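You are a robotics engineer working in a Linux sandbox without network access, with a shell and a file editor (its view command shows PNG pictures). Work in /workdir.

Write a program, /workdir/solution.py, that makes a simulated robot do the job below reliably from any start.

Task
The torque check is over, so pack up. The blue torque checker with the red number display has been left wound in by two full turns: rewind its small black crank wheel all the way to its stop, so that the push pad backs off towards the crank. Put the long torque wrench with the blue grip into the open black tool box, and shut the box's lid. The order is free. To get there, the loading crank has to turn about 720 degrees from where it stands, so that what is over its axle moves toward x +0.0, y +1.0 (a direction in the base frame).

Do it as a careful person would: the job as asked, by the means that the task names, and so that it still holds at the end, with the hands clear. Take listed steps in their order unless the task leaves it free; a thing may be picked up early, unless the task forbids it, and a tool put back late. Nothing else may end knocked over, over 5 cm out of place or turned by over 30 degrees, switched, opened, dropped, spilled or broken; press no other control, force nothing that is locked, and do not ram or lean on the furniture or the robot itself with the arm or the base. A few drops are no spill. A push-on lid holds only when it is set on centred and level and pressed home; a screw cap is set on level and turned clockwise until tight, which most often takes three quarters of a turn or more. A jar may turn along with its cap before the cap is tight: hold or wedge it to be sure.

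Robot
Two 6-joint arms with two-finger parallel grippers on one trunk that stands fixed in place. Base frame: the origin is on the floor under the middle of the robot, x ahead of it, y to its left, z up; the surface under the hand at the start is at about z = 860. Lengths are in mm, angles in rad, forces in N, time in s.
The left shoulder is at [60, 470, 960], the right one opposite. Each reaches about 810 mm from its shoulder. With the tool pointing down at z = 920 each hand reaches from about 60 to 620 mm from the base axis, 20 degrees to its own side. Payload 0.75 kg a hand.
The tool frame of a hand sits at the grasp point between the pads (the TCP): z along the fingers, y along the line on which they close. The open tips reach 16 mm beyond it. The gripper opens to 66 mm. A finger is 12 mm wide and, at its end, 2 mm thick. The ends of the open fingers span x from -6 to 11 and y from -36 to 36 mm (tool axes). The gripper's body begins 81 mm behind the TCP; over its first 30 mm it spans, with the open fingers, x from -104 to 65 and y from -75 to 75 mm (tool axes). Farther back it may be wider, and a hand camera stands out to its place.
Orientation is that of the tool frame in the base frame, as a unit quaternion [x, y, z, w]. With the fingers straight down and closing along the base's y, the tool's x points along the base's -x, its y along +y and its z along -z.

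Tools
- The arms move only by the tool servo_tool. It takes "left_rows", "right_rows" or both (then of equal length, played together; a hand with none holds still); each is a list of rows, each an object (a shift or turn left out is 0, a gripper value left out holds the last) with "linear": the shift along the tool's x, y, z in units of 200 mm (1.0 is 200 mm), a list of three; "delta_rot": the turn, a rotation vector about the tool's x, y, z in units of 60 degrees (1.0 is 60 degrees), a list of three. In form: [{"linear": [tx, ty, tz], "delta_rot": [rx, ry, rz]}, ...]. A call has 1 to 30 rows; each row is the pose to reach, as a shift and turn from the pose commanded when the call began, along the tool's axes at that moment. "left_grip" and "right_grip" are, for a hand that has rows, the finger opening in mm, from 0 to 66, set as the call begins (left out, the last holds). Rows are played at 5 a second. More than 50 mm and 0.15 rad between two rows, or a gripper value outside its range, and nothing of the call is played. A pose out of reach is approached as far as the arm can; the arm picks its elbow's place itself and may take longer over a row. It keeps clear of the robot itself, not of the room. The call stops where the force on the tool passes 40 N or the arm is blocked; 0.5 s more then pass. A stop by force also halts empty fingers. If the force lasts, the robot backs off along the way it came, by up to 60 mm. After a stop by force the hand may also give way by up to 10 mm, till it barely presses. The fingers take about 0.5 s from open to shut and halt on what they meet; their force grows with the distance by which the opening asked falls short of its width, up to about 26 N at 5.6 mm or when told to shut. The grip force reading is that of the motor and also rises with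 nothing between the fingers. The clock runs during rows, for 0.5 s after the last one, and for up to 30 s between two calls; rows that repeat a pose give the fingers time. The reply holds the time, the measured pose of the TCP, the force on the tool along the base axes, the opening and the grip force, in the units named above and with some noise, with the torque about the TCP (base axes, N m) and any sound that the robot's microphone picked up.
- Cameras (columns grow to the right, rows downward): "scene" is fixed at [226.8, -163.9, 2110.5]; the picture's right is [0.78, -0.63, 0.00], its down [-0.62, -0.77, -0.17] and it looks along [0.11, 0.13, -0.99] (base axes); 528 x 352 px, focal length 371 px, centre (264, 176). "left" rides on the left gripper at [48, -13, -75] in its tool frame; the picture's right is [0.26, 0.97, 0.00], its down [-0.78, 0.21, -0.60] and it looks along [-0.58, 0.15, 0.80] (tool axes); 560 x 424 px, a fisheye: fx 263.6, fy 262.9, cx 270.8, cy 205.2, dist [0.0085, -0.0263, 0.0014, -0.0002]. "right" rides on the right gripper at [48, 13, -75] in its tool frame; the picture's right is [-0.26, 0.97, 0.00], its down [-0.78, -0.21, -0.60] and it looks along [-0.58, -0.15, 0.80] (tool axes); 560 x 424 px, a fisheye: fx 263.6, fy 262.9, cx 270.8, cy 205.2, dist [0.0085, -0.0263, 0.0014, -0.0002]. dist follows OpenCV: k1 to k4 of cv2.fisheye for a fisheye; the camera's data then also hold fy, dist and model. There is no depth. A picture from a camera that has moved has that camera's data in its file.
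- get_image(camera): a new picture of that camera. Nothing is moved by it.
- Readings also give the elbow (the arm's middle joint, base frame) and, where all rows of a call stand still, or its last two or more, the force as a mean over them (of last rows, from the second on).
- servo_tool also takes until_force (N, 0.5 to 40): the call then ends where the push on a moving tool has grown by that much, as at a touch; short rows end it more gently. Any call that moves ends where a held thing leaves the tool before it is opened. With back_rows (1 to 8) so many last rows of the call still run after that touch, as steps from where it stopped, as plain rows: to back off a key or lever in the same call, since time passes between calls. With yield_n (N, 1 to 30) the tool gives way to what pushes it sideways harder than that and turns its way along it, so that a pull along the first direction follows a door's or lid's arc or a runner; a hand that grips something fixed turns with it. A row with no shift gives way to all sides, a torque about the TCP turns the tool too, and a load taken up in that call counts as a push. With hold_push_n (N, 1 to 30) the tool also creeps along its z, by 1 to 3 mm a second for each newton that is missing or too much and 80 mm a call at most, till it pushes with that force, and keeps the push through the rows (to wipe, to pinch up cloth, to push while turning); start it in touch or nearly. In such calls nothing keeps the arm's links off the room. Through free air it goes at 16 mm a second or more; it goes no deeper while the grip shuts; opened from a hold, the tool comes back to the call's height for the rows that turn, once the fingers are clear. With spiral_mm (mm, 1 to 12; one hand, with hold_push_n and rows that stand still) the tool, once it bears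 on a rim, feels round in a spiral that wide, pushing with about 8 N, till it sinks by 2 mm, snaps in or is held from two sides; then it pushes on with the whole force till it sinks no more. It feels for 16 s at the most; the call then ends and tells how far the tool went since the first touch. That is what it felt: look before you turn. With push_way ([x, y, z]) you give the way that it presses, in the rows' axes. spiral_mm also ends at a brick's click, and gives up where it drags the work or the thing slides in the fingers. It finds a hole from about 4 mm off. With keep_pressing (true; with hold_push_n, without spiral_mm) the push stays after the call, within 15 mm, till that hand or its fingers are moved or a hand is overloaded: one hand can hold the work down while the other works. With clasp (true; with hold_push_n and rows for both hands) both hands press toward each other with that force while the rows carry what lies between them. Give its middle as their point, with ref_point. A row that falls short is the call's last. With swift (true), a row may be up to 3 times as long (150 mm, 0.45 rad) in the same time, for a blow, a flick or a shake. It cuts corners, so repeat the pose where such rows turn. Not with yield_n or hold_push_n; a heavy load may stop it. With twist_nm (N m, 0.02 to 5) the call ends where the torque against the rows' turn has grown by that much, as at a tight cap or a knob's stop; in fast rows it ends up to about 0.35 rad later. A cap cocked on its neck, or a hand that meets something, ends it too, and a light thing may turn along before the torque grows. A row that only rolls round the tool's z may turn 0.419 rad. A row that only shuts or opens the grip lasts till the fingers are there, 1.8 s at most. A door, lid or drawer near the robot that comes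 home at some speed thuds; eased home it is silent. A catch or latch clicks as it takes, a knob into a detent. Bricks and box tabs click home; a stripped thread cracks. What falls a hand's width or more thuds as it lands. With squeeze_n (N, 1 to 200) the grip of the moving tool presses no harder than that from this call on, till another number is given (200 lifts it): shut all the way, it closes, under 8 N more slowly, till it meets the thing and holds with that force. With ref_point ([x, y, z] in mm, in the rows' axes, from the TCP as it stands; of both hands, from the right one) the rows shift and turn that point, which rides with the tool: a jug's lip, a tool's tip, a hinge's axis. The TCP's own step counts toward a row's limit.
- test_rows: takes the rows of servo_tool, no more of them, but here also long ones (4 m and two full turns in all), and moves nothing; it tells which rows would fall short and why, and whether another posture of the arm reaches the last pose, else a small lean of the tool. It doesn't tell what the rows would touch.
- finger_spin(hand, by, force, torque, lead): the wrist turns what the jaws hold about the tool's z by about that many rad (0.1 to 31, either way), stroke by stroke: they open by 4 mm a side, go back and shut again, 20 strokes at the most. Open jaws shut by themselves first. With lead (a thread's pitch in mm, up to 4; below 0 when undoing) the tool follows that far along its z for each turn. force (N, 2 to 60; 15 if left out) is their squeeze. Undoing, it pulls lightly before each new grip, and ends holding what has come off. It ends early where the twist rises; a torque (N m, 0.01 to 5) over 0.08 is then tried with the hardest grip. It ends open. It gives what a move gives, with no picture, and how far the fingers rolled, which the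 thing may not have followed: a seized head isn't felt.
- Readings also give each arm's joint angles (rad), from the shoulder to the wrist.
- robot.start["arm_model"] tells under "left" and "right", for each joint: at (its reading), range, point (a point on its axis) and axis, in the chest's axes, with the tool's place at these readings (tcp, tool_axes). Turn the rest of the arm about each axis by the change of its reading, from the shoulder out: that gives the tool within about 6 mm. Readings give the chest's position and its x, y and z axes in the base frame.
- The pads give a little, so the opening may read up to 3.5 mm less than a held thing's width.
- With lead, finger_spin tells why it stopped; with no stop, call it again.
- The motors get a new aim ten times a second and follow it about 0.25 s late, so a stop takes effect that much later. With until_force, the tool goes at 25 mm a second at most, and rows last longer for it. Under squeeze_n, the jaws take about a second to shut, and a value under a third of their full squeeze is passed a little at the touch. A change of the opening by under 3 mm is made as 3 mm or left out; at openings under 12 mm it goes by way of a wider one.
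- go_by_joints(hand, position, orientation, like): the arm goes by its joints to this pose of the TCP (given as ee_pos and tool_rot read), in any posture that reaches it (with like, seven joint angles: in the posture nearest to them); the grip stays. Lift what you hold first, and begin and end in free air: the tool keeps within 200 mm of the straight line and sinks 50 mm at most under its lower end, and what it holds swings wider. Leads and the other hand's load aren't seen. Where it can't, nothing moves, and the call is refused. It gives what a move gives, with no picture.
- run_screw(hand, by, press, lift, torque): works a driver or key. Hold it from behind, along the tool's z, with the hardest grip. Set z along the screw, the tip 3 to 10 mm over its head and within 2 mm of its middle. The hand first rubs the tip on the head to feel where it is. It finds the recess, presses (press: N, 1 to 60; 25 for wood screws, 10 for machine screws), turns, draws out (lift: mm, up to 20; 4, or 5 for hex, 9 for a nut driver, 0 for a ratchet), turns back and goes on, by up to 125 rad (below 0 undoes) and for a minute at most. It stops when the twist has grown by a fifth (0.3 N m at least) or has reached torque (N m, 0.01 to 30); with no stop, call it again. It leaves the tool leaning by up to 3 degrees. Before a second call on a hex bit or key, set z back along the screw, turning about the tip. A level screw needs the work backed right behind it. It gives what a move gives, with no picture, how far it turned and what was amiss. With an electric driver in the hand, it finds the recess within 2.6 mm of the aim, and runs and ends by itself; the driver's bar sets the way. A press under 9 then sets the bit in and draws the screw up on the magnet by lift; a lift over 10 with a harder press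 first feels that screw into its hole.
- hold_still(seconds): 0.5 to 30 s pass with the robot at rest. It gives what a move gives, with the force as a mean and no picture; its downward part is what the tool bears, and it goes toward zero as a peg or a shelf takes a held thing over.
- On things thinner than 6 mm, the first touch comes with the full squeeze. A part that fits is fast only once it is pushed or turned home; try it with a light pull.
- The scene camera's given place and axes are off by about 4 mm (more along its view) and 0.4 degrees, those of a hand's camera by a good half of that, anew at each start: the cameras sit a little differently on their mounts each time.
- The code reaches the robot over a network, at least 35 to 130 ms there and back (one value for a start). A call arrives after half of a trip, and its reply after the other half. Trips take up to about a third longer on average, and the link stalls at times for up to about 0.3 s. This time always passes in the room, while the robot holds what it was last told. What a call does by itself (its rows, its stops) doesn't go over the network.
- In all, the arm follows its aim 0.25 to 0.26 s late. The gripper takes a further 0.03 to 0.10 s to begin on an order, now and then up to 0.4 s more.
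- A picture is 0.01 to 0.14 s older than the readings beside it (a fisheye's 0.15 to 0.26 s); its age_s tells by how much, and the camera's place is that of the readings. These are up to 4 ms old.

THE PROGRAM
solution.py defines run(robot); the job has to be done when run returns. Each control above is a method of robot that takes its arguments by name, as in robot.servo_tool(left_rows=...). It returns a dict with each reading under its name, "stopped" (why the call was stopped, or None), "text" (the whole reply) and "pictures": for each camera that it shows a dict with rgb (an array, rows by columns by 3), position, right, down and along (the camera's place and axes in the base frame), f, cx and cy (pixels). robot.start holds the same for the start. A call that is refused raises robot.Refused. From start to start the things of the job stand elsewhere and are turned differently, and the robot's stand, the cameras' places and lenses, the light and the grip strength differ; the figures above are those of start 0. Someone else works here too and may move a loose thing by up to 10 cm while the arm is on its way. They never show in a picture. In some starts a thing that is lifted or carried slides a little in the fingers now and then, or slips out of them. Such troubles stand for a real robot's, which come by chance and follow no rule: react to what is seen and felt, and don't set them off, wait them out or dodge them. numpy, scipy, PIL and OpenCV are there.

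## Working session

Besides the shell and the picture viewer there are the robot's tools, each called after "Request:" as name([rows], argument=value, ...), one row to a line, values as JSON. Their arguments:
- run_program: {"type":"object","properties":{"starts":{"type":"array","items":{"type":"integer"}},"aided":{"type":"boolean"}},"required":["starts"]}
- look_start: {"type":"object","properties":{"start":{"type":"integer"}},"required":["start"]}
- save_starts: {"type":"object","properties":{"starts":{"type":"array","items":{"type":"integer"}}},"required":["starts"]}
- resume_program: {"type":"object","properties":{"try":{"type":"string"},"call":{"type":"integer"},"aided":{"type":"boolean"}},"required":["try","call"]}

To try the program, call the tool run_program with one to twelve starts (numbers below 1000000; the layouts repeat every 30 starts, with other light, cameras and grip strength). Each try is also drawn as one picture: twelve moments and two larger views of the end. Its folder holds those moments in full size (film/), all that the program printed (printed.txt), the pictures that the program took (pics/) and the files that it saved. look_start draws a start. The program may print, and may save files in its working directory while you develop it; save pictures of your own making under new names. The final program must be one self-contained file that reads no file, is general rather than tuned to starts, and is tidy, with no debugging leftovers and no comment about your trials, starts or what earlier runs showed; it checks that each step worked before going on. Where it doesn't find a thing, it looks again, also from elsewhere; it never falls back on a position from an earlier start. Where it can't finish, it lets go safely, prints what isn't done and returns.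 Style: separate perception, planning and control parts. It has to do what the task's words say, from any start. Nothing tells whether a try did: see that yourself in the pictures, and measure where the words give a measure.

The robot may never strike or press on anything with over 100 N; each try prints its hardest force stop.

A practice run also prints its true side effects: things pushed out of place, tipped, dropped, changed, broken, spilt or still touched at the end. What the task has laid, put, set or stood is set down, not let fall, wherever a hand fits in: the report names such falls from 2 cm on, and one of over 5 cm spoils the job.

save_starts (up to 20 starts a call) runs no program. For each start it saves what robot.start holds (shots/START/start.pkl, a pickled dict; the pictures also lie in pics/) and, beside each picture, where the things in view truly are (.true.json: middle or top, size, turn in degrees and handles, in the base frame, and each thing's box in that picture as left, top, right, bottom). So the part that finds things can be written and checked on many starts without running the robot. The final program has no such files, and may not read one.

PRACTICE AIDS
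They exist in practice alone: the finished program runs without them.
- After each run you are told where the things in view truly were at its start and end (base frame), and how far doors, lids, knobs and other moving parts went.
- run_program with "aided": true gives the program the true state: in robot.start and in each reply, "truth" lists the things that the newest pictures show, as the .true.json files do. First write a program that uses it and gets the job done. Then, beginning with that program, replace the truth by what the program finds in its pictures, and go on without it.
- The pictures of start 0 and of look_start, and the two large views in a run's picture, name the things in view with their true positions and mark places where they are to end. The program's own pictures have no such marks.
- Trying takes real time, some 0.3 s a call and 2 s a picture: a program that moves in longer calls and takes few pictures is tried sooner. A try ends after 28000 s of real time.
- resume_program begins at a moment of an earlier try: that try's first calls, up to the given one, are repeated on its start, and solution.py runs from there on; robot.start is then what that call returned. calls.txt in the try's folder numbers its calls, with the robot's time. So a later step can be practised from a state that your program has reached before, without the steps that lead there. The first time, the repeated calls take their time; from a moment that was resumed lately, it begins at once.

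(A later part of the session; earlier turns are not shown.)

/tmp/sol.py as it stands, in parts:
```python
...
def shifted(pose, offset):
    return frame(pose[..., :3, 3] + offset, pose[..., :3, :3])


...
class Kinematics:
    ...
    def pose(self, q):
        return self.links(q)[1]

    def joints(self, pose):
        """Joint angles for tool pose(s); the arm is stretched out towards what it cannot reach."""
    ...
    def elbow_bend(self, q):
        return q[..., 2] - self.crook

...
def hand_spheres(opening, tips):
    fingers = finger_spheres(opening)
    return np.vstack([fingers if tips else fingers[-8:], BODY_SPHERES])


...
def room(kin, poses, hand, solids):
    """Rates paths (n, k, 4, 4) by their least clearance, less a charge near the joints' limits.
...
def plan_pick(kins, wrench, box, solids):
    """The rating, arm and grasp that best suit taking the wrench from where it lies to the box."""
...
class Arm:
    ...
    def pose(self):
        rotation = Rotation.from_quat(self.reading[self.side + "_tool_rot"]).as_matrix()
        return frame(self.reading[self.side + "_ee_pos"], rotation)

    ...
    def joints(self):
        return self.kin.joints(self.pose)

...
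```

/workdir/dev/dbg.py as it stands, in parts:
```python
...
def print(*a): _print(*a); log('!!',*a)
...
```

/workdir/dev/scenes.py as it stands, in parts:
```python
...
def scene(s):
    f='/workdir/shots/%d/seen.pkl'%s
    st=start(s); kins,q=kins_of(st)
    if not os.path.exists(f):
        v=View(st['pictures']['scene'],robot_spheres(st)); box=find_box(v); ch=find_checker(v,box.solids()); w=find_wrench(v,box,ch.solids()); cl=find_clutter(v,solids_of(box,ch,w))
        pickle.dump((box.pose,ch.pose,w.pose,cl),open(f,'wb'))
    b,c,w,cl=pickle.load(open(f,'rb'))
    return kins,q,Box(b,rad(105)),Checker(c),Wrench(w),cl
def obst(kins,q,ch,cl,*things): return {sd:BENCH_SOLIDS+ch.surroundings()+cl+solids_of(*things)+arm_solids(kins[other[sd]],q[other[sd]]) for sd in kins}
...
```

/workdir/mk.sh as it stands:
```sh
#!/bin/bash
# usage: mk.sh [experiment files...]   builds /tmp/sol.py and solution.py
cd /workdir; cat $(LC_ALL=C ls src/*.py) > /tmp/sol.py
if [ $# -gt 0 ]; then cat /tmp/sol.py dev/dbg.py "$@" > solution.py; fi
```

```bash
cd /workdir; cat src/cd_finders.py; cat dev/dbg.py; cat dev/t_held2.py; cat dev/x_hold.py
```

```text
# ---- finding things with the scene camera ----------------------------------------------

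BENCH_X, BENCH_Y = (200, 760), (-700, 700)


def bench_guesses(view, layer, probes, suits, step, step_turn):
    """The places and headings (x, y, heading) on the bench where a layer's values at the probe points suit."""
    cells, guesses = lattice(np.arange(*BENCH_X, step), np.arange(*BENCH_Y, step), [0]), []
    for yaw in np.arange(0, 2 * np.pi, step_turn):
        values = view.look_up(layer, cells[:, None] + probes @ turn(Z, yaw).T)
        guesses.append(cells[suits(values)] + yaw * Z)
    return np.vstack(guesses)


def grey_layer(view):
    return (view.shades[COOL] > -1.5) & (view.shades[COOL] < 0.8)


def find_box(view, last=None):
    """The box, open or shut, or None. `last` gives guesses too, and tells on which side a shut box is hinged."""
    opened, shut, step, step_turn = OpenBoxModel(), ShutBoxModel(), 18, rad(7.5)
    probes = lattice((-130, 0, 130), (-50, 50), [BENCH + 80])
    places = bench_guesses(view, grey_layer(view), probes, lambda grey: grey.mean(1) > 0.8, step, step_turn)
    open_guesses = likely_guesses(view, opened, np.insert(places, 3, Box.WIDE_OPEN, 1), (step, step, step_turn, 1), 4)
    shut_guesses = []
    if last is not None:
        place = (*last.pose[:2, 3], heading(last.pose))
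        open_guesses += [(*place, lid) for lid in rad([105, 88, 70])]
        shut_guesses, places = [place], places[np.cos(places[:, 2] - place[2]) > 0]
    shut_guesses += likely_guesses(view, shut, places, (step, step, step_turn), 4)
    model, fit = opened, best_fit(view, opened, open_guesses, (12, 12, 0.08, 0.1))
    shut_fit = best_fit(view, shut, shut_guesses, (12, 12, 0.08))
    if fit.weight < opened.LEAST_WEIGHT or shut_fit.quality > 1.15 * fit.quality:
        model, fit = shut, shut_fit
    return model.thing(fit.values) if fit.quality > 0.38 and fit.weight >= model.LEAST_WEIGHT else None


def find_checker(view, around):
    model, step, step_turn, height = CheckerModel(around), 14, rad(6), BENCH + Checker.AXLE_HEIGHT
    probes = lattice((60, 190), (-90, -45, 45, 90), [height + Checker.PLATE[-1]])
    places = bench_guesses(view, view.shades[BLUE] > 1, probes, lambda blue: blue.mean(1) > 0.3, step, step_turn)
    guesses = likely_guesses(view, model, np.insert(places, 2, height, 1), (step, step, 1, step_turn), 6)
    fit = best_fit(view, model, guesses, (10, 10, 0, 0.06))
    return model.thing(fit.values) if fit.quality > 0.3 else None


def find_wrench(view, box, around, last=None):
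    """The wrench lying on the bench or in the box, or None. A hand may hide its grip, so `last` gives guesses too."""
    step, step_turn, height = 7, rad(6), BENCH + Wrench.RADIUS
    on_grip, beside_grip = [(90, 0), (140, 0)], [(90, -32), (90, 32), (140, -32), (140, 32), (35, 0), (195, 0)]
    places = bench_guesses(view, view.shades[BLUE], np.insert(on_grip + beside_grip, 2, height, 1),
                           lambda blue: blue[:, :2].max(1) > 2 * blue[:, 2:].max(1) + 0.6, step, step_turn)
    if last is not None:
        slid = carry(last.pose, lattice(*[np.arange(-105, 106, step)] * 2, [0]))
        places = np.vstack([places, np.insert(slid[:, :2], 2, heading(last.pose), 1)])
    guesses = np.insert(places, [2, 3], (height, 0), 1)
    inside, fits = box.holds(carry(flat_pose(*guesses[:, :4].T), np.outer(np.linspace(-130, 130, 5), X))), []
    for chrome, some in ((COOL, guesses[~inside.any(1)]), (LIGHT, guesses[inside.all(1)] + (0, 0, box.FLOOR, 0, 0))):
        model = WrenchModel(chrome, around + box.solids())
        fits.append(best_fit(view, model, likely_guesses(view, model, some, (step, step, 1, step_turn, 1), 5),
                             (8, 8, 0, 0.08, 0)))
    fit = max(fits, key=lambda fit: fit.merit)
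    return model.thing(fit.values) if fit.quality > 0.35 and fit.weight > 25 else None


def find_clutter(view, known):
    """Blocks around the small grey things on the bench that are none of the known solids."""
    step, height = 6, 66
    xs, ys = np.arange(*BENCH_X, step), np.arange(*BENCH_Y, step)
    cells = lattice(xs, ys, [BENCH + height / 2])
    grown = [(pose, half + 14) for pose, half in known]
    grey = view.look_up(grey_layer(view), cells) & ~crosses(view.pose[:3, 3], cells, grown, view.robot_spheres)
    grey = cv2.morphologyEx(np.uint8(grey).reshape(len(xs), len(ys)), cv2.MORPH_OPEN, np.ones((5, 5)))
    clutter = []
    for border in cv2.findContours(grey, cv2.RETR_EXTERNAL, cv2.CHAIN_APPROX_SIMPLE)[0]:
        middle, size, degrees = cv2.minAreaRect(np.float32(border[:, 0, ::-1] * step + (xs[0], ys[0])))
        if max(size) < 220:
            x, y = np.divide(size, 2)
            clutter += blocks(flat_pose(*middle, BENCH, rad(degrees)), (-x, x, -y, y, 0, height))
    return clutter


def free_slides(view, wrench):
    """The shifts by which the lying wrench can slide over bare wood."""
    red, green, blue = np.moveaxis(cv2.blur(view.picture["rgb"], (2, 2)).astype(float), -1, 0)
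    wood = (blue < 0.8 * red) & (green > 0.45 * (red + blue))
    size = np.array([Wrench.HALF_LENGTH, Wrench.RADIUS]) + 6
    footprint = lattice(np.linspace(-size[0], size[0], 30), np.linspace(-size[1], size[1], 4), [0])
    distance, bearing = lattice((45, 90), rad(np.arange(0, 360, 30))).T
    shifts = distance[:, None] * (turn(Z, bearing) @ X)
    swept = footprint + np.multiply.outer(np.linspace(0.1, 1, 10), shifts)[:, :, None]
    free = view.look_up(wood, carry(wrench.pose, swept)) | (np.abs(swept[..., :2]) < size + 3).all(-1)
    return shifts[(~free).sum((0, 2)) <= 3] @ wrench.pose[:3, :3].T


# ---- close looks with a hand's camera --------------------------------------------------

def sight_crank(view, tool, checker, around):
    """The checker where the arm's readings would have it, and its crank's angle; or None."""
    model, errors = Askew(CheckerModel(around), tool), rad(np.arange(-15, 16, 3))
    guesses, ray = [], unit(checker.pose[:3, 3] - view.pose[:3, 3])
    for farther in (-14, 0, 14):
        turned = lattice(*(checker.pose[:3, 3] + farther * ray)[:, None], [heading(checker.pose)], errors, errors, errors)
        guesses += likely_guesses(view, model, turned, (1, 1, 1, 1, *[rad(3)] * 3), 2)
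    fit = best_fit(view, model, guesses, (8, 8, 8, 0, 0.04, 0.04, 0.04))
    if fit.quality < 0.4:
        return None
    return CheckerModel.thing(fit.values[:-3]), peg_angle(view, model.poses(fit.values)[0])


def peg_angle(view, pose):
    """The crank's angle at which the picture shows the strongest streaks along the chrome peg."""
    angles = rad(np.arange(-180, 180, 2))
    axes = carry(pose, Checker.peg(angles[:, None], np.linspace(*Checker.PEG_SPAN, 16)[1:-1]))
    across = unit(np.cross(axes - view.pose[:3, 3], pose[:3, 0]))
    offsets = np.linspace(-1.25, 1.25, 21) * Checker.PEG_RADIUS
    profiles = view.look_up(view.shades[LIGHT], axes + np.multiply.outer(offsets, across)).mean(-1)
    streaks = np.abs(np.diff(profiles, axis=0)).sum(0)
    return angles[np.argmax(sum(np.roll(streaks, k) for k in range(-2, 3)))]


def sight_lying_wrench(view, wrench, chrome):
    """The wrench moved sideways and turned to where the arm's readings would have it, or None."""
    model, offsets, turns = WrenchModel(chrome, base=wrench.pose), np.arange(-36, 37, 6), rad(np.arange(-12, 13, 3))
    guesses = likely_guesses(view, model, lattice(offsets, offsets, [0], turns, turns[1::3]), (6, 6, 1, rad(3), 1), 4)
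    fit = best_fit(view, model, guesses, (8, 8, 0, 0.05, 0.06))
    near = fit.quality > 0.3 and fit.weight > 25 and np.abs(fit.values[:2]).max() < 32
    return model.thing(fit.values * (0, 1, 0, 1, 0)) if near else None


def held_wrench_slide(view, wrench, around):
    """How far along its shaft the carried wrench is from where it is expected; 0 if that can't be seen."""
    model = WrenchModel(LIGHT, around, wrench.pose)
    guesses = lattice(np.arange(-48, 49, 4), np.arange(-24, 25, 4), [0], rad(np.arange(-10, 11, 2)), [0])
    fit = best_fit(view, model, likely_guesses(view, model, guesses, (4, 4, 1, rad(2), 1), 3), (6, 6, 0, 0.03, 0))
    return fit.values[0] if fit.quality > 0.35 and fit.weight > 20 else 0.0


# ---------------- development logging (not part of the final program) ----------------
import sys, traceback
np.set_printoptions(precision=1,suppress=True,linewidth=250)
_LOG=open('log.txt','w')
_print=print
def log(*a): _print(*a,file=_LOG,flush=True)
KNOWN={}; NCALL=[0]
def _note(rep):
    t=rep.get('truth')
    if t:
        if isinstance(t,dict): t=t.get('things',t)
        KNOWN.update({x['name']:x for x in t})
def _state(arm):
    if not KNOWN: return ''
    w=KNOWN.get('torque wrench'); b=KNOWN.get('tool box'); l=KNOWN.get('tool box lid'); c=KNOWN.get('loading crank')
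    s=''
    if w: s+=' W%s %.0f/%.0f'%([int(v) for v in w['centre']],w['yaw'],w['tilt'])
    if b: s+=' B%s %.0f L%.1f'%([int(v) for v in b['centre'][:2]],b['yaw'],l['now'] if l else -1)
    if c and arm.side=='left' and np.linalg.norm(arm.pose[:3,3]-c['pivot'])<150: s=' C%.1f peg%s'%(720-c['now'],carry(np.linalg.inv(arm.pose),np.array(c['handles'],float))[0])
    return s
_p=Arm._play
def _play(self,commands,**o):
    r=_p(self,commands,**o); _note(self.reading); R=self.reading
    st=[f.name for f in traceback.extract_stack()[:-1] if f.name not in('run','_run','_run_module_as_main','is_done','carry_out','work','attempt','_attempt','follow','<module>','_run_code','_run_module_code','run_path','main')][-3:]
    ex=[l for l in R['text'].split('\n') if not l.startswith(('left','right','chest','time_s','stops so far'))]
    log('%.0f'%R['time_s'],self.side[0],'>'.join(st),len(commands),self.pose[:3,3],'o%.1f'%self.opening,'F',np.array(R[self.side+'_force']).round().astype(int),'e%.2f'%self.kin.elbow_bend(self.joints),_state(self),*[e[:90] for e in ex])
    return r
Arm._play=_play
import pickle
_LAGS=open('lags.pkl','wb'); _at=Arm.attempt
def _attempt(self,poses,*a,**k):
    q0=self.joints; r=_at(self,poses,*a,**k)
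    st=[f.name for f in traceback.extract_stack()[:-1]][-5:]
    pickle.dump((self.side,st,r,q0,self.kin.joints(np.array(poses)),self.kin.joints(self.commanded),self.joints,self.sense.copy(),self.opening,self.pose,np.array(self.reading[self.side+'_force'])),_LAGS); _LAGS.flush()
    return r
Arm.attempt=_attempt
_LAST=[None]
_bf=best_fit
def best_fit(*a):
    f=_bf(*a); _LAST.append(f); return f
def _wrap(name):
    fn=globals()[name]
    def g(*a,**k):
        if name=='plan_pick' and traceback.extract_stack()[-2].name=='plan_sliding': return fn(*a,**k)
        del _LAST[:]; r=fn(*a,**k); fits=['w%.0f q%.2f %s'%(f.weight,f.quality,'' if f.values is None or name.startswith('find') else np.array2string(f.values,precision=2)) for f in _LAST]
        d=r
        if isinstance(r,(Box,Wrench,Checker)): d='%s %.1f %s'%(r.pose[:3,3],np.degrees(heading(r.pose)),'lid %.0f'%np.degrees(r.lid) if isinstance(r,Box) else '')
        elif name=='sight_crank' and r: d='%s a%.0f true %s'%(r[0].pose[:3,3],np.degrees(r[1]),KNOWN.get('loading crank',{}).get('pivot'))
        elif name=='plan_cranking': d='%.0f %s %s'%(r[0],r[1],np.degrees(r[2]))
        elif name in('plan_pick',) and r[1]: d='%.0f %s z%s x%s'%(r[0],r[1],np.array2string(r[2][:3,2],precision=2),r[2][:3,0])
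        elif name=='plan_sliding': d='%.0f %s'%(r[0],r[1] and (r[1],r[2][0][:3,3],r[2][0][:3,2],r[2][1]))
        elif name.startswith('plan') and r[1]: d='%.0f %s %s z%s'%(r[0],r[1],r[2][[0,-1],:3,3].round().tolist(),r[2][0,:3,2])
        log('  #',name,d,*fits); return r
    globals()[name]=g
for _n in 'find_box find_checker find_wrench sight_crank sight_lying_wrench held_wrench_slide plan_pick plan_sliding plan_tipping plan_pressing plan_cranking'.split(): _wrap(_n)
def print(*a): _print(*a); log('!!',*a)
_run=run
def run(robot):
    _note(robot.start); _run(robot)
from t_held import *
class HeldModel(WrenchModel):
    """Values: slide along the shaft, shifts aside and up, and the pitch about the place of the grasp."""
    def thing(self, values):
        slide, aside, up, pitch = np.moveaxis(values, -1, 0)
        pivot = frame(np.stack([np.full_like(up, Wrench.BALANCE), aside, up], -1), turn(Y, pitch))
        return Wrench(self.base @ pivot @ frame(np.multiply.outer(slide - Wrench.BALANCE, X)))
def fit_held(view,tool,in_hand,pitches):
    model=HeldModel(COOL,base=tool@unrolled(in_hand))
    g=lattice(np.arange(-40,41,5),[0],[0],pitches)
    return model,best_fit(view,model,likely_guesses(view,model,g,(5,1,1,rad(3)),4),(5,1.5,2,0.05))
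if __name__=='__main__':
    ims=[];lab=[]
    for s,tag,pic,tool,op,grasp,wr,tr in held('017'):
        if op<10: continue
        f=finger_spheres(op); view=View(pic,np.column_stack([carry(tool,f[:,:3]),f[:,3]]) if sys.argv[1]=='1' else NOSPH); t=time.time()
        model,fit=fit_held(view,tool,np.linalg.inv(grasp),rad(np.arange(-39,40,3)) if tag[0]=='up' else rad([-6,-3,0,3,6]))
        tp=np.degrees(np.arcsin(max(0,tr['foot_top_z'][1]-tr['foot_top_z'][0]-27)/332))
        v=fit.values; print(s,tag,'x',grasp[[0,2],0].round(1),'slide+off %.0f slide %.0f y%.0f z%.0f pitch %.0f'%(v[0]+tag[1],v[0],v[1],v[2],np.degrees(v[3])),'true %.0f'%tp,'w%.0f q%.2f'%(fit.weight,fit.quality),'%.1fs'%(time.time()-t))
        ims.append(overlay(view,model,v,0.6,(336,255),(280,212),0.8)); lab.append('%s %s%d'%(s,*tag))
    mont(ims[:24],6,'/workdir/v/a.png',0.8,lab[:24]); mont(ims[24:],6,'/workdir/v/b.png',0.8,lab[24:])
def run(robot):
    _note(robot.start)
    place=Workplace(robot); job=WrenchJob(place); f=open('held.pkl','wb')
    def shot(arm,tag,grasp,wr):
        rep=robot.get_image(camera=arm.side); pic=rep['pictures'][arm.side]; _note(robot.get_image(camera='scene'))
        pickle.dump((tag,pic,arm.pose,arm.opening,grasp,wr.pose,KNOWN['torque wrench']),f); f.flush()
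    job.check_still=lambda: None
    for k,off in enumerate((0,20,-20,10)):
        try:
            job.is_done(); wr=place.wrench
            _,side,grasp=plan_pick(place.kins,place.wrench,place.box,place.obstacles(place.box,place.checker))
            if k==3: grasp=frame(grasp[:3,3],grasp[:3,:3]@turn(Z,np.pi)) if abs(place.kins[side].slack(place.kins[side].joints(wr.pose@frame(grasp[:3,3],grasp[:3,:3]@turn(Z,np.pi)))))>0.1 and abs(grasp[0,2])<0.3 else grasp
            arm=place.arms[side]
            job.take(arm,shifted(grasp,off*X)); shot(arm,('shut',off),grasp,wr)
            t=arm.pose; arm.move(shifted(t,110*Z),12); shot(arm,('up',off),grasp,wr)
            arm.move(shifted(t,20*Z),12); arm.touch_down(shifted(t,20*Z),32); arm.grip(50); arm.move(shifted(t,110*Z),12)
        except Trouble as e: print(e)
    print(carry_out(CrankJob(place),3))
```

```bash
cd /workdir; cat lg.py; python lg.py 013 '#|!!' | awk '/==/{p=($2=="013_start9")} p' | cut -c1-200 | head -70
```

```text
import sys,glob,re
# usage: lg.py RUN [pattern] : compact log; consecutive lines of one step are merged
def show(d,pat=None,full=False):
    L=open(d+'/log.txt').read().split('\n'); out=[]; prev=None; n=0
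    for l in L:
        l=l.replace('_run_module_as_main>','').replace('>settle>move','>settle').replace('settle>move','settle'); l=re.sub(r' +',' ',l).replace('[ ','[').replace('. ',' ').replace(' ]',']')
        w=l.split(' ')
        key=w[2] if len(w)>3 and w[0].isdigit() else None
        note=key and re.search('heard|stopped|left the',l)
        if key and key==prev and not full and not note and not last_note: n+=1; out[-1]=l+' x%d'%n
        else: n=1; out.append(l)
        prev=key; last_note=note
    for l in out:
        if not pat or re.search(pat,l): print(l[:210])
if __name__=='__main__':
    full='-f' in sys.argv; a=[x for x in sys.argv if x!='-f']
    for d in sorted(glob.glob('/workdir/runs/%s_*'%a[1])): print('==',d[14:]); show(d,a[2] if len(a)>2 else None,full)
== 013_start9
 # find_box [378.3 166.5 860] 82.4 lid 105 w128 q0.62 w82 q0.39 
 # find_checker [469.2 426.3 915] -0.2 w223 q0.65 
 # find_wrench [433.2 -100.2 873] 175.6 w82 q0.58 w0 q0.00 
 # plan_pick -4 right z[-0.64 -0.26 -0.72] x[0.8 -0.2 -0.6]
 # plan_sliding 9 ('right', array([0 , 1.8, 3.6]), array([0 , -0.5, -0.9]), array([-3.4, -44.9, 0]))
 # find_box [378.3 166.4 860] 82.4 lid 105 w128 q0.62 w82 q0.39 
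 # find_wrench [434.2 -103.5 873] 177.5 w68 q0.40 w0 q0.00 
 # find_box [378.3 166.7 860] 82.4 lid 105 w128 q0.62 w82 q0.38 
 # find_wrench [432.7 -103.2 873] 177.4 w68 q0.41 w0 q0.00 
 # sight_lying_wrench [432.6 -107.2 873] 169.9 w60 q0.50 [-6.22 7 0 -0.1 -0.1]
 # find_box [378.3 166.6 860] 82.4 lid 105 w128 q0.62 w82 q0.37 
 # find_checker [469.3 426.4 915] -0.2 w223 q0.65 
 # find_wrench [428.7 -139.6 873] 176.8 w80 q0.59 w0 q0.00 
 # plan_pick 9 right z[-0.64 0 -0.77] x[0.8 -0 -0.6]
 # find_box [378.2 166.6 860] 82.4 lid 105 w128 q0.62 w82 q0.38 
 # find_wrench [428.6 -139.8 873] 177.0 w30 q0.59 w0 q0.00 
 # find_box [378.2 166.3 860] 82.3 lid 105 w128 q0.62 w82 q0.37 
 # find_wrench [428.4 -140.6 873] 177.5 w32 q0.60 w0 q0.00 
 # sight_lying_wrench [427.5 -160.4 873] 169.3 w55 q0.42 [11.41 20.87 0 -0.13 -0.18]
 # find_box [377.8 166.4 860] 82.3 lid 105 w126 q0.60 w82 q0.40 
 # held_wrench_slide -10.70669048170176 w38 q0.82 [-10.71 -18.32 0 0.05 0]
 # find_box [378 166.3 860] 82.3 lid 105 w126 q0.60 w82 q0.38 
 # held_wrench_slide -0.5635934525265434 w38 q0.83 [-0.56 -18.68 0 0.06 0]
 # find_box [378.2 166.6 860] 82.4 lid 105 w128 q0.62 w82 q0.37 
 # find_checker [469.2 426.2 915] -0.2 w224 q0.65 
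 # find_wrench None w82 q0.24 w80 q0.30 
 # find_wrench None w82 q0.25 w82 q0.28 
 # find_wrench [347.5 203.4 877] -95.3 w80 q0.24 w55 q0.72 
 # plan_pick (-inf, None, None)
 # plan_sliding -inf None
!! Trouble: no hand has the room and reach to move the wrench
 # find_box [378.3 166.5 860] 82.4 lid 105 w128 q0.62 w82 q0.37 
 # find_checker [469.1 426.2 915] -0.2 w223 q0.65 
 # find_wrench None w82 q0.25 w82 q0.31 
 # find_wrench None w82 q0.25 w82 q0.31 
 # find_wrench [347.9 203.8 877] -95.5 w80 q0.23 w57 q0.69 
 # plan_pick (-inf, None, None)
 # plan_sliding -inf None
!! Trouble: no hand has the room and reach to move the wrench
 # find_box [378.2 166.4 860] 82.4 lid 105 w128 q0.61 w82 q0.39 
 # find_checker [469.3 425.9 915] -0.2 w224 q0.65 
 # find_wrench None w82 q0.25 w82 q0.29 
 # find_wrench None w82 q0.27 w82 q0.29 
 # find_wrench [347.7 203.3 877] -95.4 w80 q0.23 w55 q0.72 
 # plan_pick (-inf, None, None)
 # plan_sliding -inf None
!! Trouble: no hand has the room and reach to move the wrench
 # find_box [378.1 166.2 860] 82.4 lid 105 w128 q0.62 w82 q0.39 
 # find_checker [469.3 426.1 915] -0.2 w224 q0.65 
 # find_wrench None w82 q0.24 w82 q0.29 
 # find_wrench None w82 q0.30 w82 q0.32 
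 # find_wrench [347.4 203.4 877] -95.3 w0 q0.00 w55 q0.73 
 # plan_pick (-inf, None, None)
 # plan_sliding -inf None
!! Trouble: no hand has the room and reach to move the wrench
 # find_box [378.3 166.5 860] 82.4 lid 105 w128 q0.62 w82 q0.35 
 # find_checker [469.2 426.3 915] -0.2 w223 q0.65 
 # find_wrench None w82 q0.26 w82 q0.31 
 # find_wrench None w82 q0.25 w82 q0.30 
 # find_wrench [347.7 203.6 877] -95.3 w0 q0.00 w56 q0.70 
 # plan_pick (-inf, None, None)
 # plan_sliding -inf None
!! Trouble: no hand has the room and reach to move the wrench
 # find_box [378.1 166.4 860] 82.4 lid 105 w128 q0.62 w82 q0.39 
 # find_checker [469.1 426.2 915] -0.2 w223 q0.65 
 # find_wrench None w82 q0.27 w82 q0.31 
 # find_wrench None w82 q0.28 w82 q0.31 
 # find_wrench [347.8 204.5 877] -95.4 w82 q0.36 w55 q0.71 
 # plan_pick (-inf, None, None)
```

```bash
cd /workdir/dev; cat t_held.py | head -30; timeout 500 python t_held2.py 1 | cut -c1-120; cat scenes.py | head -50; cat offl.py
```

```text
from offl import *
import glob
def held(run):
    for f in sorted(glob.glob('/workdir/runs/%s_*/held.pkl'%run)):
        fh=open(f,'rb')
        while True:
            try: yield (f.split('_start')[1].split('/')[0],)+pickle.load(fh)
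            except EOFError: break
if __name__=='__main__':
    ims=[];lab=[]
    for s,tag,pic,tool,op,grasp,wr,tr in held('017'):
        if (s,tag) in [('7',('shut',0)),('7',('up',0)),('7',('up',-20)),('6',('shut',0)),('6',('up',10)),('19',('shut',10)),('19',('up',0)),('11',('up',10)),('4',('up',10))]:
            ims.append(gamma(np.ascontiguousarray(pic['rgb'][:,:,::-1]),0.8)); lab.append('%s %s %.0f'%(s,tag,tr['tilt']))
    print(tr)
    mont(ims,3,'/workdir/v/a.png',0.8,lab)
11 ('shut', 0) x [ 0.8 -0.5] slide+off 5 slide 5 y3 z-2 pitch -3 true 0 w60 q0.25 0.4s
11 ('shut', 20) x [ 0.8 -0.5] slide+off 0 slide -20 y1 z-5 pitch -3 true 0 w57 q0.20 0.4s
11 ('up', 20) x [ 0.8 -0.5] slide+off -8 slide -28 y4 z-5 pitch -12 true 11 w64 q0.23 0.4s
11 ('shut', -20) x [ 0.8 -0.5] slide+off -65 slide -45 y2 z3 pitch -5 true 0 w61 q0.20 0.4s
11 ('shut', 10) x [-0.8 -0.5] slide+off 30 slide 20 y-3 z-5 pitch 5 true 1 w64 q0.27 0.4s
11 ('up', 10) x [-0.8 -0.5] slide+off 3 slide -7 y-2 z-4 pitch -15 true 19 w53 q0.38 0.4s
19 ('shut', 0) x [-0.9 -0.4] slide+off 10 slide 10 y2 z4 pitch 5 true 0 w56 q0.26 0.4s
19 ('up', 0) x [-0.9 -0.4] slide+off -16 slide -16 y-1 z-3 pitch 24 true 25 w55 q0.26 0.4s
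19 ('shut', 20) x [-0.8 -0.5] slide+off 11 slide -9 y-5 z-9 pitch 2 true 0 w61 q0.24 0.4s
19 ('up', 20) x [-0.8 -0.5] slide+off -5 slide -25 y-2 z-6 pitch -31 true 29 w49 q0.44 0.4s
19 ('shut', -20) x [-0.8 -0.5] slide+off 8 slide 28 y-3 z-6 pitch 2 true 0 w54 q0.28 0.4s
19 ('up', -20) x [-0.8 -0.5] slide+off 3 slide 23 y-4 z-6 pitch 0 true 1 w55 q0.30 0.4s
19 ('shut', 10) x [-0.8 -0.5] slide+off 57 slide 47 y-2 z3 pitch 5 true 0 w61 q0.20 0.4s
19 ('up', 10) x [-0.8 -0.5] slide+off -16 slide -26 y-2 z-2 pitch -30 true 30 w49 q0.41 0.4s
4 ('shut', 0) x [ 0.8 -0.5] slide+off 9 slide 9 y5 z-2 pitch -6 true 0 w62 q0.18 0.4s
4 ('up', 0) x [ 0.8 -0.5] slide+off -2 slide -2 y5 z-5 pitch -2 true 1 w62 q0.18 0.4s
4 ('shut', 20) x [ 0.8 -0.5] slide+off 10 slide -10 y5 z-0 pitch -5 true 0 w64 q0.21 0.4s
4 ('shut', -20) x [ 0.8 -0.5] slide+off -1 slide 19 y5 z-5 pitch -1 true 0 w58 q0.21 0.4s
4 ('shut', 10) x [ 0.8 -0.5] slide+off 10 slide 0 y7 z-0 pitch -5 true 0 w64 q0.21 0.4s
4 ('up', 10) x [ 0.8 -0.5] slide+off -32 slide -42 y1 z1 pitch -13 true 14 w63 q0.12 0.4s
5 ('shut', 0) x [ 0.8 -0.6] slide+off -8 slide -8 y3 z-4 pitch -1 true 0 w66 q0.29 0.4s
5 ('up', 0) x [ 0.8 -0.6] slide+off -6 slide -6 y2 z-3 pitch -0 true 0 w63 q0.30 0.4s
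5 ('shut', -20) x [ 0.8 -0.6] slide+off -11 slide 9 y1 z-2 pitch 3 true 0 w62 q0.25 0.4s
5 ('up', -20) x [ 0.8 -0.6] slide+off -8 slide 12 y1 z-2 pitch 2 true 0 w63 q0.27 0.4s
5 ('shut', 10) x [ 0.8 -0.6] slide+off -17 slide -27 y4 z-7 pitch -2 true 0 w65 q0.27 0.4s
5 ('up', 10) x [ 0.8 -0.6] slide+off -5 slide -15 y-0 z1 pitch -10 true 13 w58 q0.14 0.4s
6 ('shut', 0) x [ 0.8 -0.6] slide+off -9 slide -9 y-1 z-1 pitch 2 true 0 w59 q0.26 0.4s
6 ('up', 0) x [ 0.8 -0.6] slide+off -7 slide -7 y-1 z-2 pitch -1 true 1 w61 q0.25 0.4s
6 ('shut', 20) x [ 0.8 -0.6] slide+off -17 slide -37 y2 z-6 pitch 2 true 0 w62 q0.28 0.4s
6 ('up', 20) x [ 0.8 -0.6] slide+off -16 slide -36 y3 z-8 pitch -3 true 0 w65 q0.34 0.4s
6 ('shut', -20) x [ 0.8 -0.6] slide+off -17 slide 3 y-0 z-3 pitch 2 true 0 w57 q0.22 0.4s
6 ('up', -20) x [ 0.8 -0.6] slide+off -11 slide 9 y-1 z-1 pitch 1 true 1 w60 q0.20 0.4s
6 ('shut', 10) x [ 0.8 -0.6] slide+off -18 slide -28 y1 z-6 pitch 3 true 0 w61 q0.27 0.4s
6 ('up', 10) x [ 0.8 -0.6] slide+off -15 slide -25 y1 z-1 pitch -36 true 8 w70 q0.06 0.4s
7 ('shut', 0) x [ 1.  -0.1] slide+off -14 slide -14 y0 z2 pitch 0 true 0 w60 q0.44 0.4s
7 ('up', 0) x [ 1.  -0.1] slide+off -2 slide -2 y1 z3 pitch -33 true 34 w62 q0.20 0.4s
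7 ('shut', 20) x [ 1.  -0.1] slide+off -13 slide -33 y-0 z3 pitch 0 true 0 w63 q0.40 0.4s
7 ('up', 20) x [ 1.  -0.1] slide+off -13 slide -33 y-0 z4 pitch 2 true 1 w64 q0.39 0.4s
7 ('shut', -20) x [ 1.  -0.1] slide+off -18 slide 2 y2 z-3 pitch -3 true 0 w58 q0.34 0.4s
7 ('up', -20) x [ 1.  -0.1] slide+off -19 slide 1 y2 z-2 pitch 1 true 1 w58 q0.38 0.4s
7 ('shut', 10) x [-1.   0.1] slide+off -8 slide -18 y-2 z-3 pitch 0 true 0 w51 q0.53 0.4s
7 ('up', 10) x [-1.   0.1] slide+off 9 slide -1 y-2 z-0 pitch -21 true 23 w49 q0.34 0.4s
from offl import *
import os
def scene(s):
    f='/workdir/shots/%d/seen.pkl'%s
    st=start(s); kins,q=kins_of(st)
    if not os.path.exists(f):
        v=View(st['pictures']['scene'],robot_spheres(st)); box=find_box(v); ch=find_checker(v,box.solids()); w=find_wrench(v,box,ch.solids()); cl=find_clutter(v,solids_of(box,ch,w))
        pickle.dump((box.pose,ch.pose,w.pose,cl),open(f,'wb'))
    b,c,w,cl=pickle.load(open(f,'rb'))
    return kins,q,Box(b,rad(105)),Checker(c),Wrench(w),cl
def obst(kins,q,ch,cl,*things): return {sd:BENCH_SOLIDS+ch.surroundings()+cl+solids_of(*things)+arm_solids(kins[other[sd]],q[other[sd]]) for sd in kins}
def gap(pts,solids):
    return min(np.linalg.norm(np.maximum(np.abs((pts-p[:3,3])@p[:3,:3])-h,0),axis=1).min() for p,h in solids)
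def shoved(w,box,ch,cl,rng):
    while True:
        a=rng.uniform(0,2*np.pi); w2=Wrench(shifted(w.pose,rng.uniform(50,100)*np.array([np.cos(a),np.sin(a),0])))
        pts=carry(w2.pose,np.outer(np.linspace(-155,155,30),X))
        if gap(pts,cl+solids_of(box,ch))>23 and not box.holds(pts).any() and pts[:,0].min()>ch.pose[0,3]-260 and pts[:,0].max()<ch.pose[0,3]+250: return w2
import sys,pickle,json,time; sys.path.insert(0,'/tmp'); sys.path.insert(0,'/workdir/dev')
import numpy as np
from sol import *
from cam import truth_of
np.set_printoptions(precision=2,suppress=True,linewidth=220)
def things(th):
    lid=th['tool box lid']; c=np.array(th['tool box']['centre'])
    box=Box(flat_pose(c[0],c[1],BENCH,rad(th['tool box']['yaw'])),rad(lid['now']))
    w=th['torque wrench']; wr=Wrench(flat_pose(*w['centre'],rad(w['yaw'])))
    ch=Checker(frame(th['loading crank']['pivot']))
    return box,wr,ch
def start(s): return pickle.load(open(f'/workdir/shots/{s}/start.pkl','rb'))
def kins_of(st):
    kins={s:Kinematics(st['arm_model'][s],np.array(st['chest position'])) for s in('left','right')}
    q={s:kins[s].joints(frame(st[s+'_ee_pos'],Rotation.from_quat(st[s+'_tool_rot']).as_matrix())) for s in kins}
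    return kins,q
other={'left':'right','right':'left'}
import cv2
from cam import load,gamma
sys.path.insert(0,'/workdir'); from mont import mont
NOSPH=np.zeros((0,4))
def robot_spheres(st):
    kins,q=kins_of(st)
    return np.vstack([np.column_stack(arm_spheres(kins[s],q[s],hand_spheres(66,True))) for s in kins])
def overlay(view,model,values,k=2.5,size=(400,400),centre=None,g=0.7):
    poses=model.poses(np.array(values,float)); solids=model.solids(np.array(values,float)); inv=np.linalg.inv(view.pose)
    pts=[]
    for pose,o in zip(poses,model.outlines):
        o=view.unhidden(pose,o,solids)
        if not len(o): continue
        c,w=view.agreement(pose[None],o,1.2)
        p=carry(inv@pose,o['at']); R=(inv@pose)[:3,:3]; n=unit(np.cross(o['along']@R.T,p)); n*=np.where((n*(o['out']@R.T)).sum(1)<0,-1,1)[:,None]
        u=np.stack(view.pixels(p+n*o['radius'][:,None]),-1); m=w[0]>0
        pts+=list(zip(u[m],c[0][m]))
    if centre is None: a=np.array([p[0] for p in pts]); centre=(a.min(0)+a.max(0))/2
    M=np.array([[k,0,size[0]/2-centre[0]*k],[0,k,size[1]/2-centre[1]*k]])
    im=gamma(cv2.warpAffine(np.ascontiguousarray(view.picture['rgb'][:,:,::-1]),M,size,flags=cv2.INTER_CUBIC),g)
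    for u,c in pts:
        v=M@[u[0],u[1],1]; cv2.circle(im,(int(v[0]*16),int(v[1]*16)),24,(0,255,0) if c>0.3 else (0,255,255) if c>0 else (0,0,255),-1,cv2.LINE_AA,4)
    return im
def wrist_view(path,side,opening):
    p=load(path); cam=frame(p['position'],np.column_stack([p[k] for k in('right','down','along')]))
    sg=-1 if side=='left' else 1
    inT=frame((48,13*sg,-75),Rotation.from_matrix(np.column_stack([(-0.26*sg,0.97,0),(-0.78,-0.21*sg,-0.60),(-0.58,-0.15*sg,0.80)])).as_matrix())
    tool=cam@np.linalg.inv(inT); f=finger_spheres(opening)
    return View(p,np.column_stack([carry(tool,f[:,:3]),f[:,3]])),tool
```

```bash
cd /workdir; cp -r src old/src_v017; cat > dev/t_probe.py <<'E'
from scenes import *
for s in range(20):
    kins,q,box,ch,w,cl=scene(s); so=obst(kins,q,ch,cl,box,ch)
    r,side,g=plan_pick(kins,w,box,so)
    if side is None: print(s,'none'); continue
    lean=np.degrees(np.arcsin(-g[0,2])); span=57-11-np.interp(lean,[-40,-12,16,40],[13,9,13.5,23])
    out=[]
    for sh in (-21,0,span,span+12,span+18):
        out.append(room(kins[side],(w.pose@shifted(g,sh*X))[None,None],hand_spheres(36,False),[so[side]])[0])
    print(s,'%.0f'%r,side,'lean %.0f roll %.0f span %.0f'%(lean,np.degrees(np.arcsin(g[2,1])),span),np.round(out),'e%.2f'%kins[side].elbow_bend(kins[side].joints(w.pose@g)))
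E
./mk.sh; cd dev; time python t_probe.py
```

```text
0 23 right lean -0 roll 5 span 35 [28. 27. 17. 13. 12.] e1.75
1 20 right lean -32 roll 0 span 34 [28. 27. 10.  4.  2.] e1.33
2 15 right lean -40 roll 0 span 33 [24. 24. 24. 24. 24.] e1.97
3 13 right lean -24 roll -15 span 35 [21. 23. 20. 19. 19.] e1.35
4 12 right lean 32 roll -5 span 26 [26. 26. 26. 26. 26.] e2.00
5 -4 right lean 40 roll -5 span 23 [17. 16. 16. 16. 16.] e1.75
6 11 right lean 40 roll 0 span 23 [24. 24. 24. 24. 24.] e1.72
7 22 right lean 8 roll 0 span 34 [28. 28. 26. 25. 24.] e1.77
8 7 right lean 40 roll 5 span 23 [19. 16. 14. 12. 11.] e1.51
9 -4 right lean 40 roll 20 span 23 [10. 11. 11. 11. 11.] e1.69
10 16 right lean 24 roll 0 span 29 [16. 28. 28. 28. 28.] e1.69
11 20 right lean 32 roll 0 span 26 [28. 28. 28. 28. 28.] e1.53
12 21 right lean 32 roll 0 span 26 [28. 28. 28. 28. 28.] e1.79
13 20 right lean 24 roll 0 span 29 [28. 28. 28. 28. 28.] e1.95
14 23 right lean -0 roll 0 span 35 [28. 28. 25. 23. 22.] e1.63
15 2 right lean -40 roll 15 span 33 [12. 14. 14. 14. 14.] e1.53
16 13 right lean -24 roll -15 span 35 [23. 23. 20. 17. 16.] e1.76
17 16 right lean 32 roll 0 span 26 [28. 25. 12.  6.  3.] e1.73
18 22 right lean -0 roll 5 span 35 [28. 28.  4.  0.  2.] e1.48
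19 22 right lean -24 roll 0 span 35 [28. 28. 28. 28. 28.] e1.92
real	0m8.608s
user	0m8.600s
sys	0m0.172s
```

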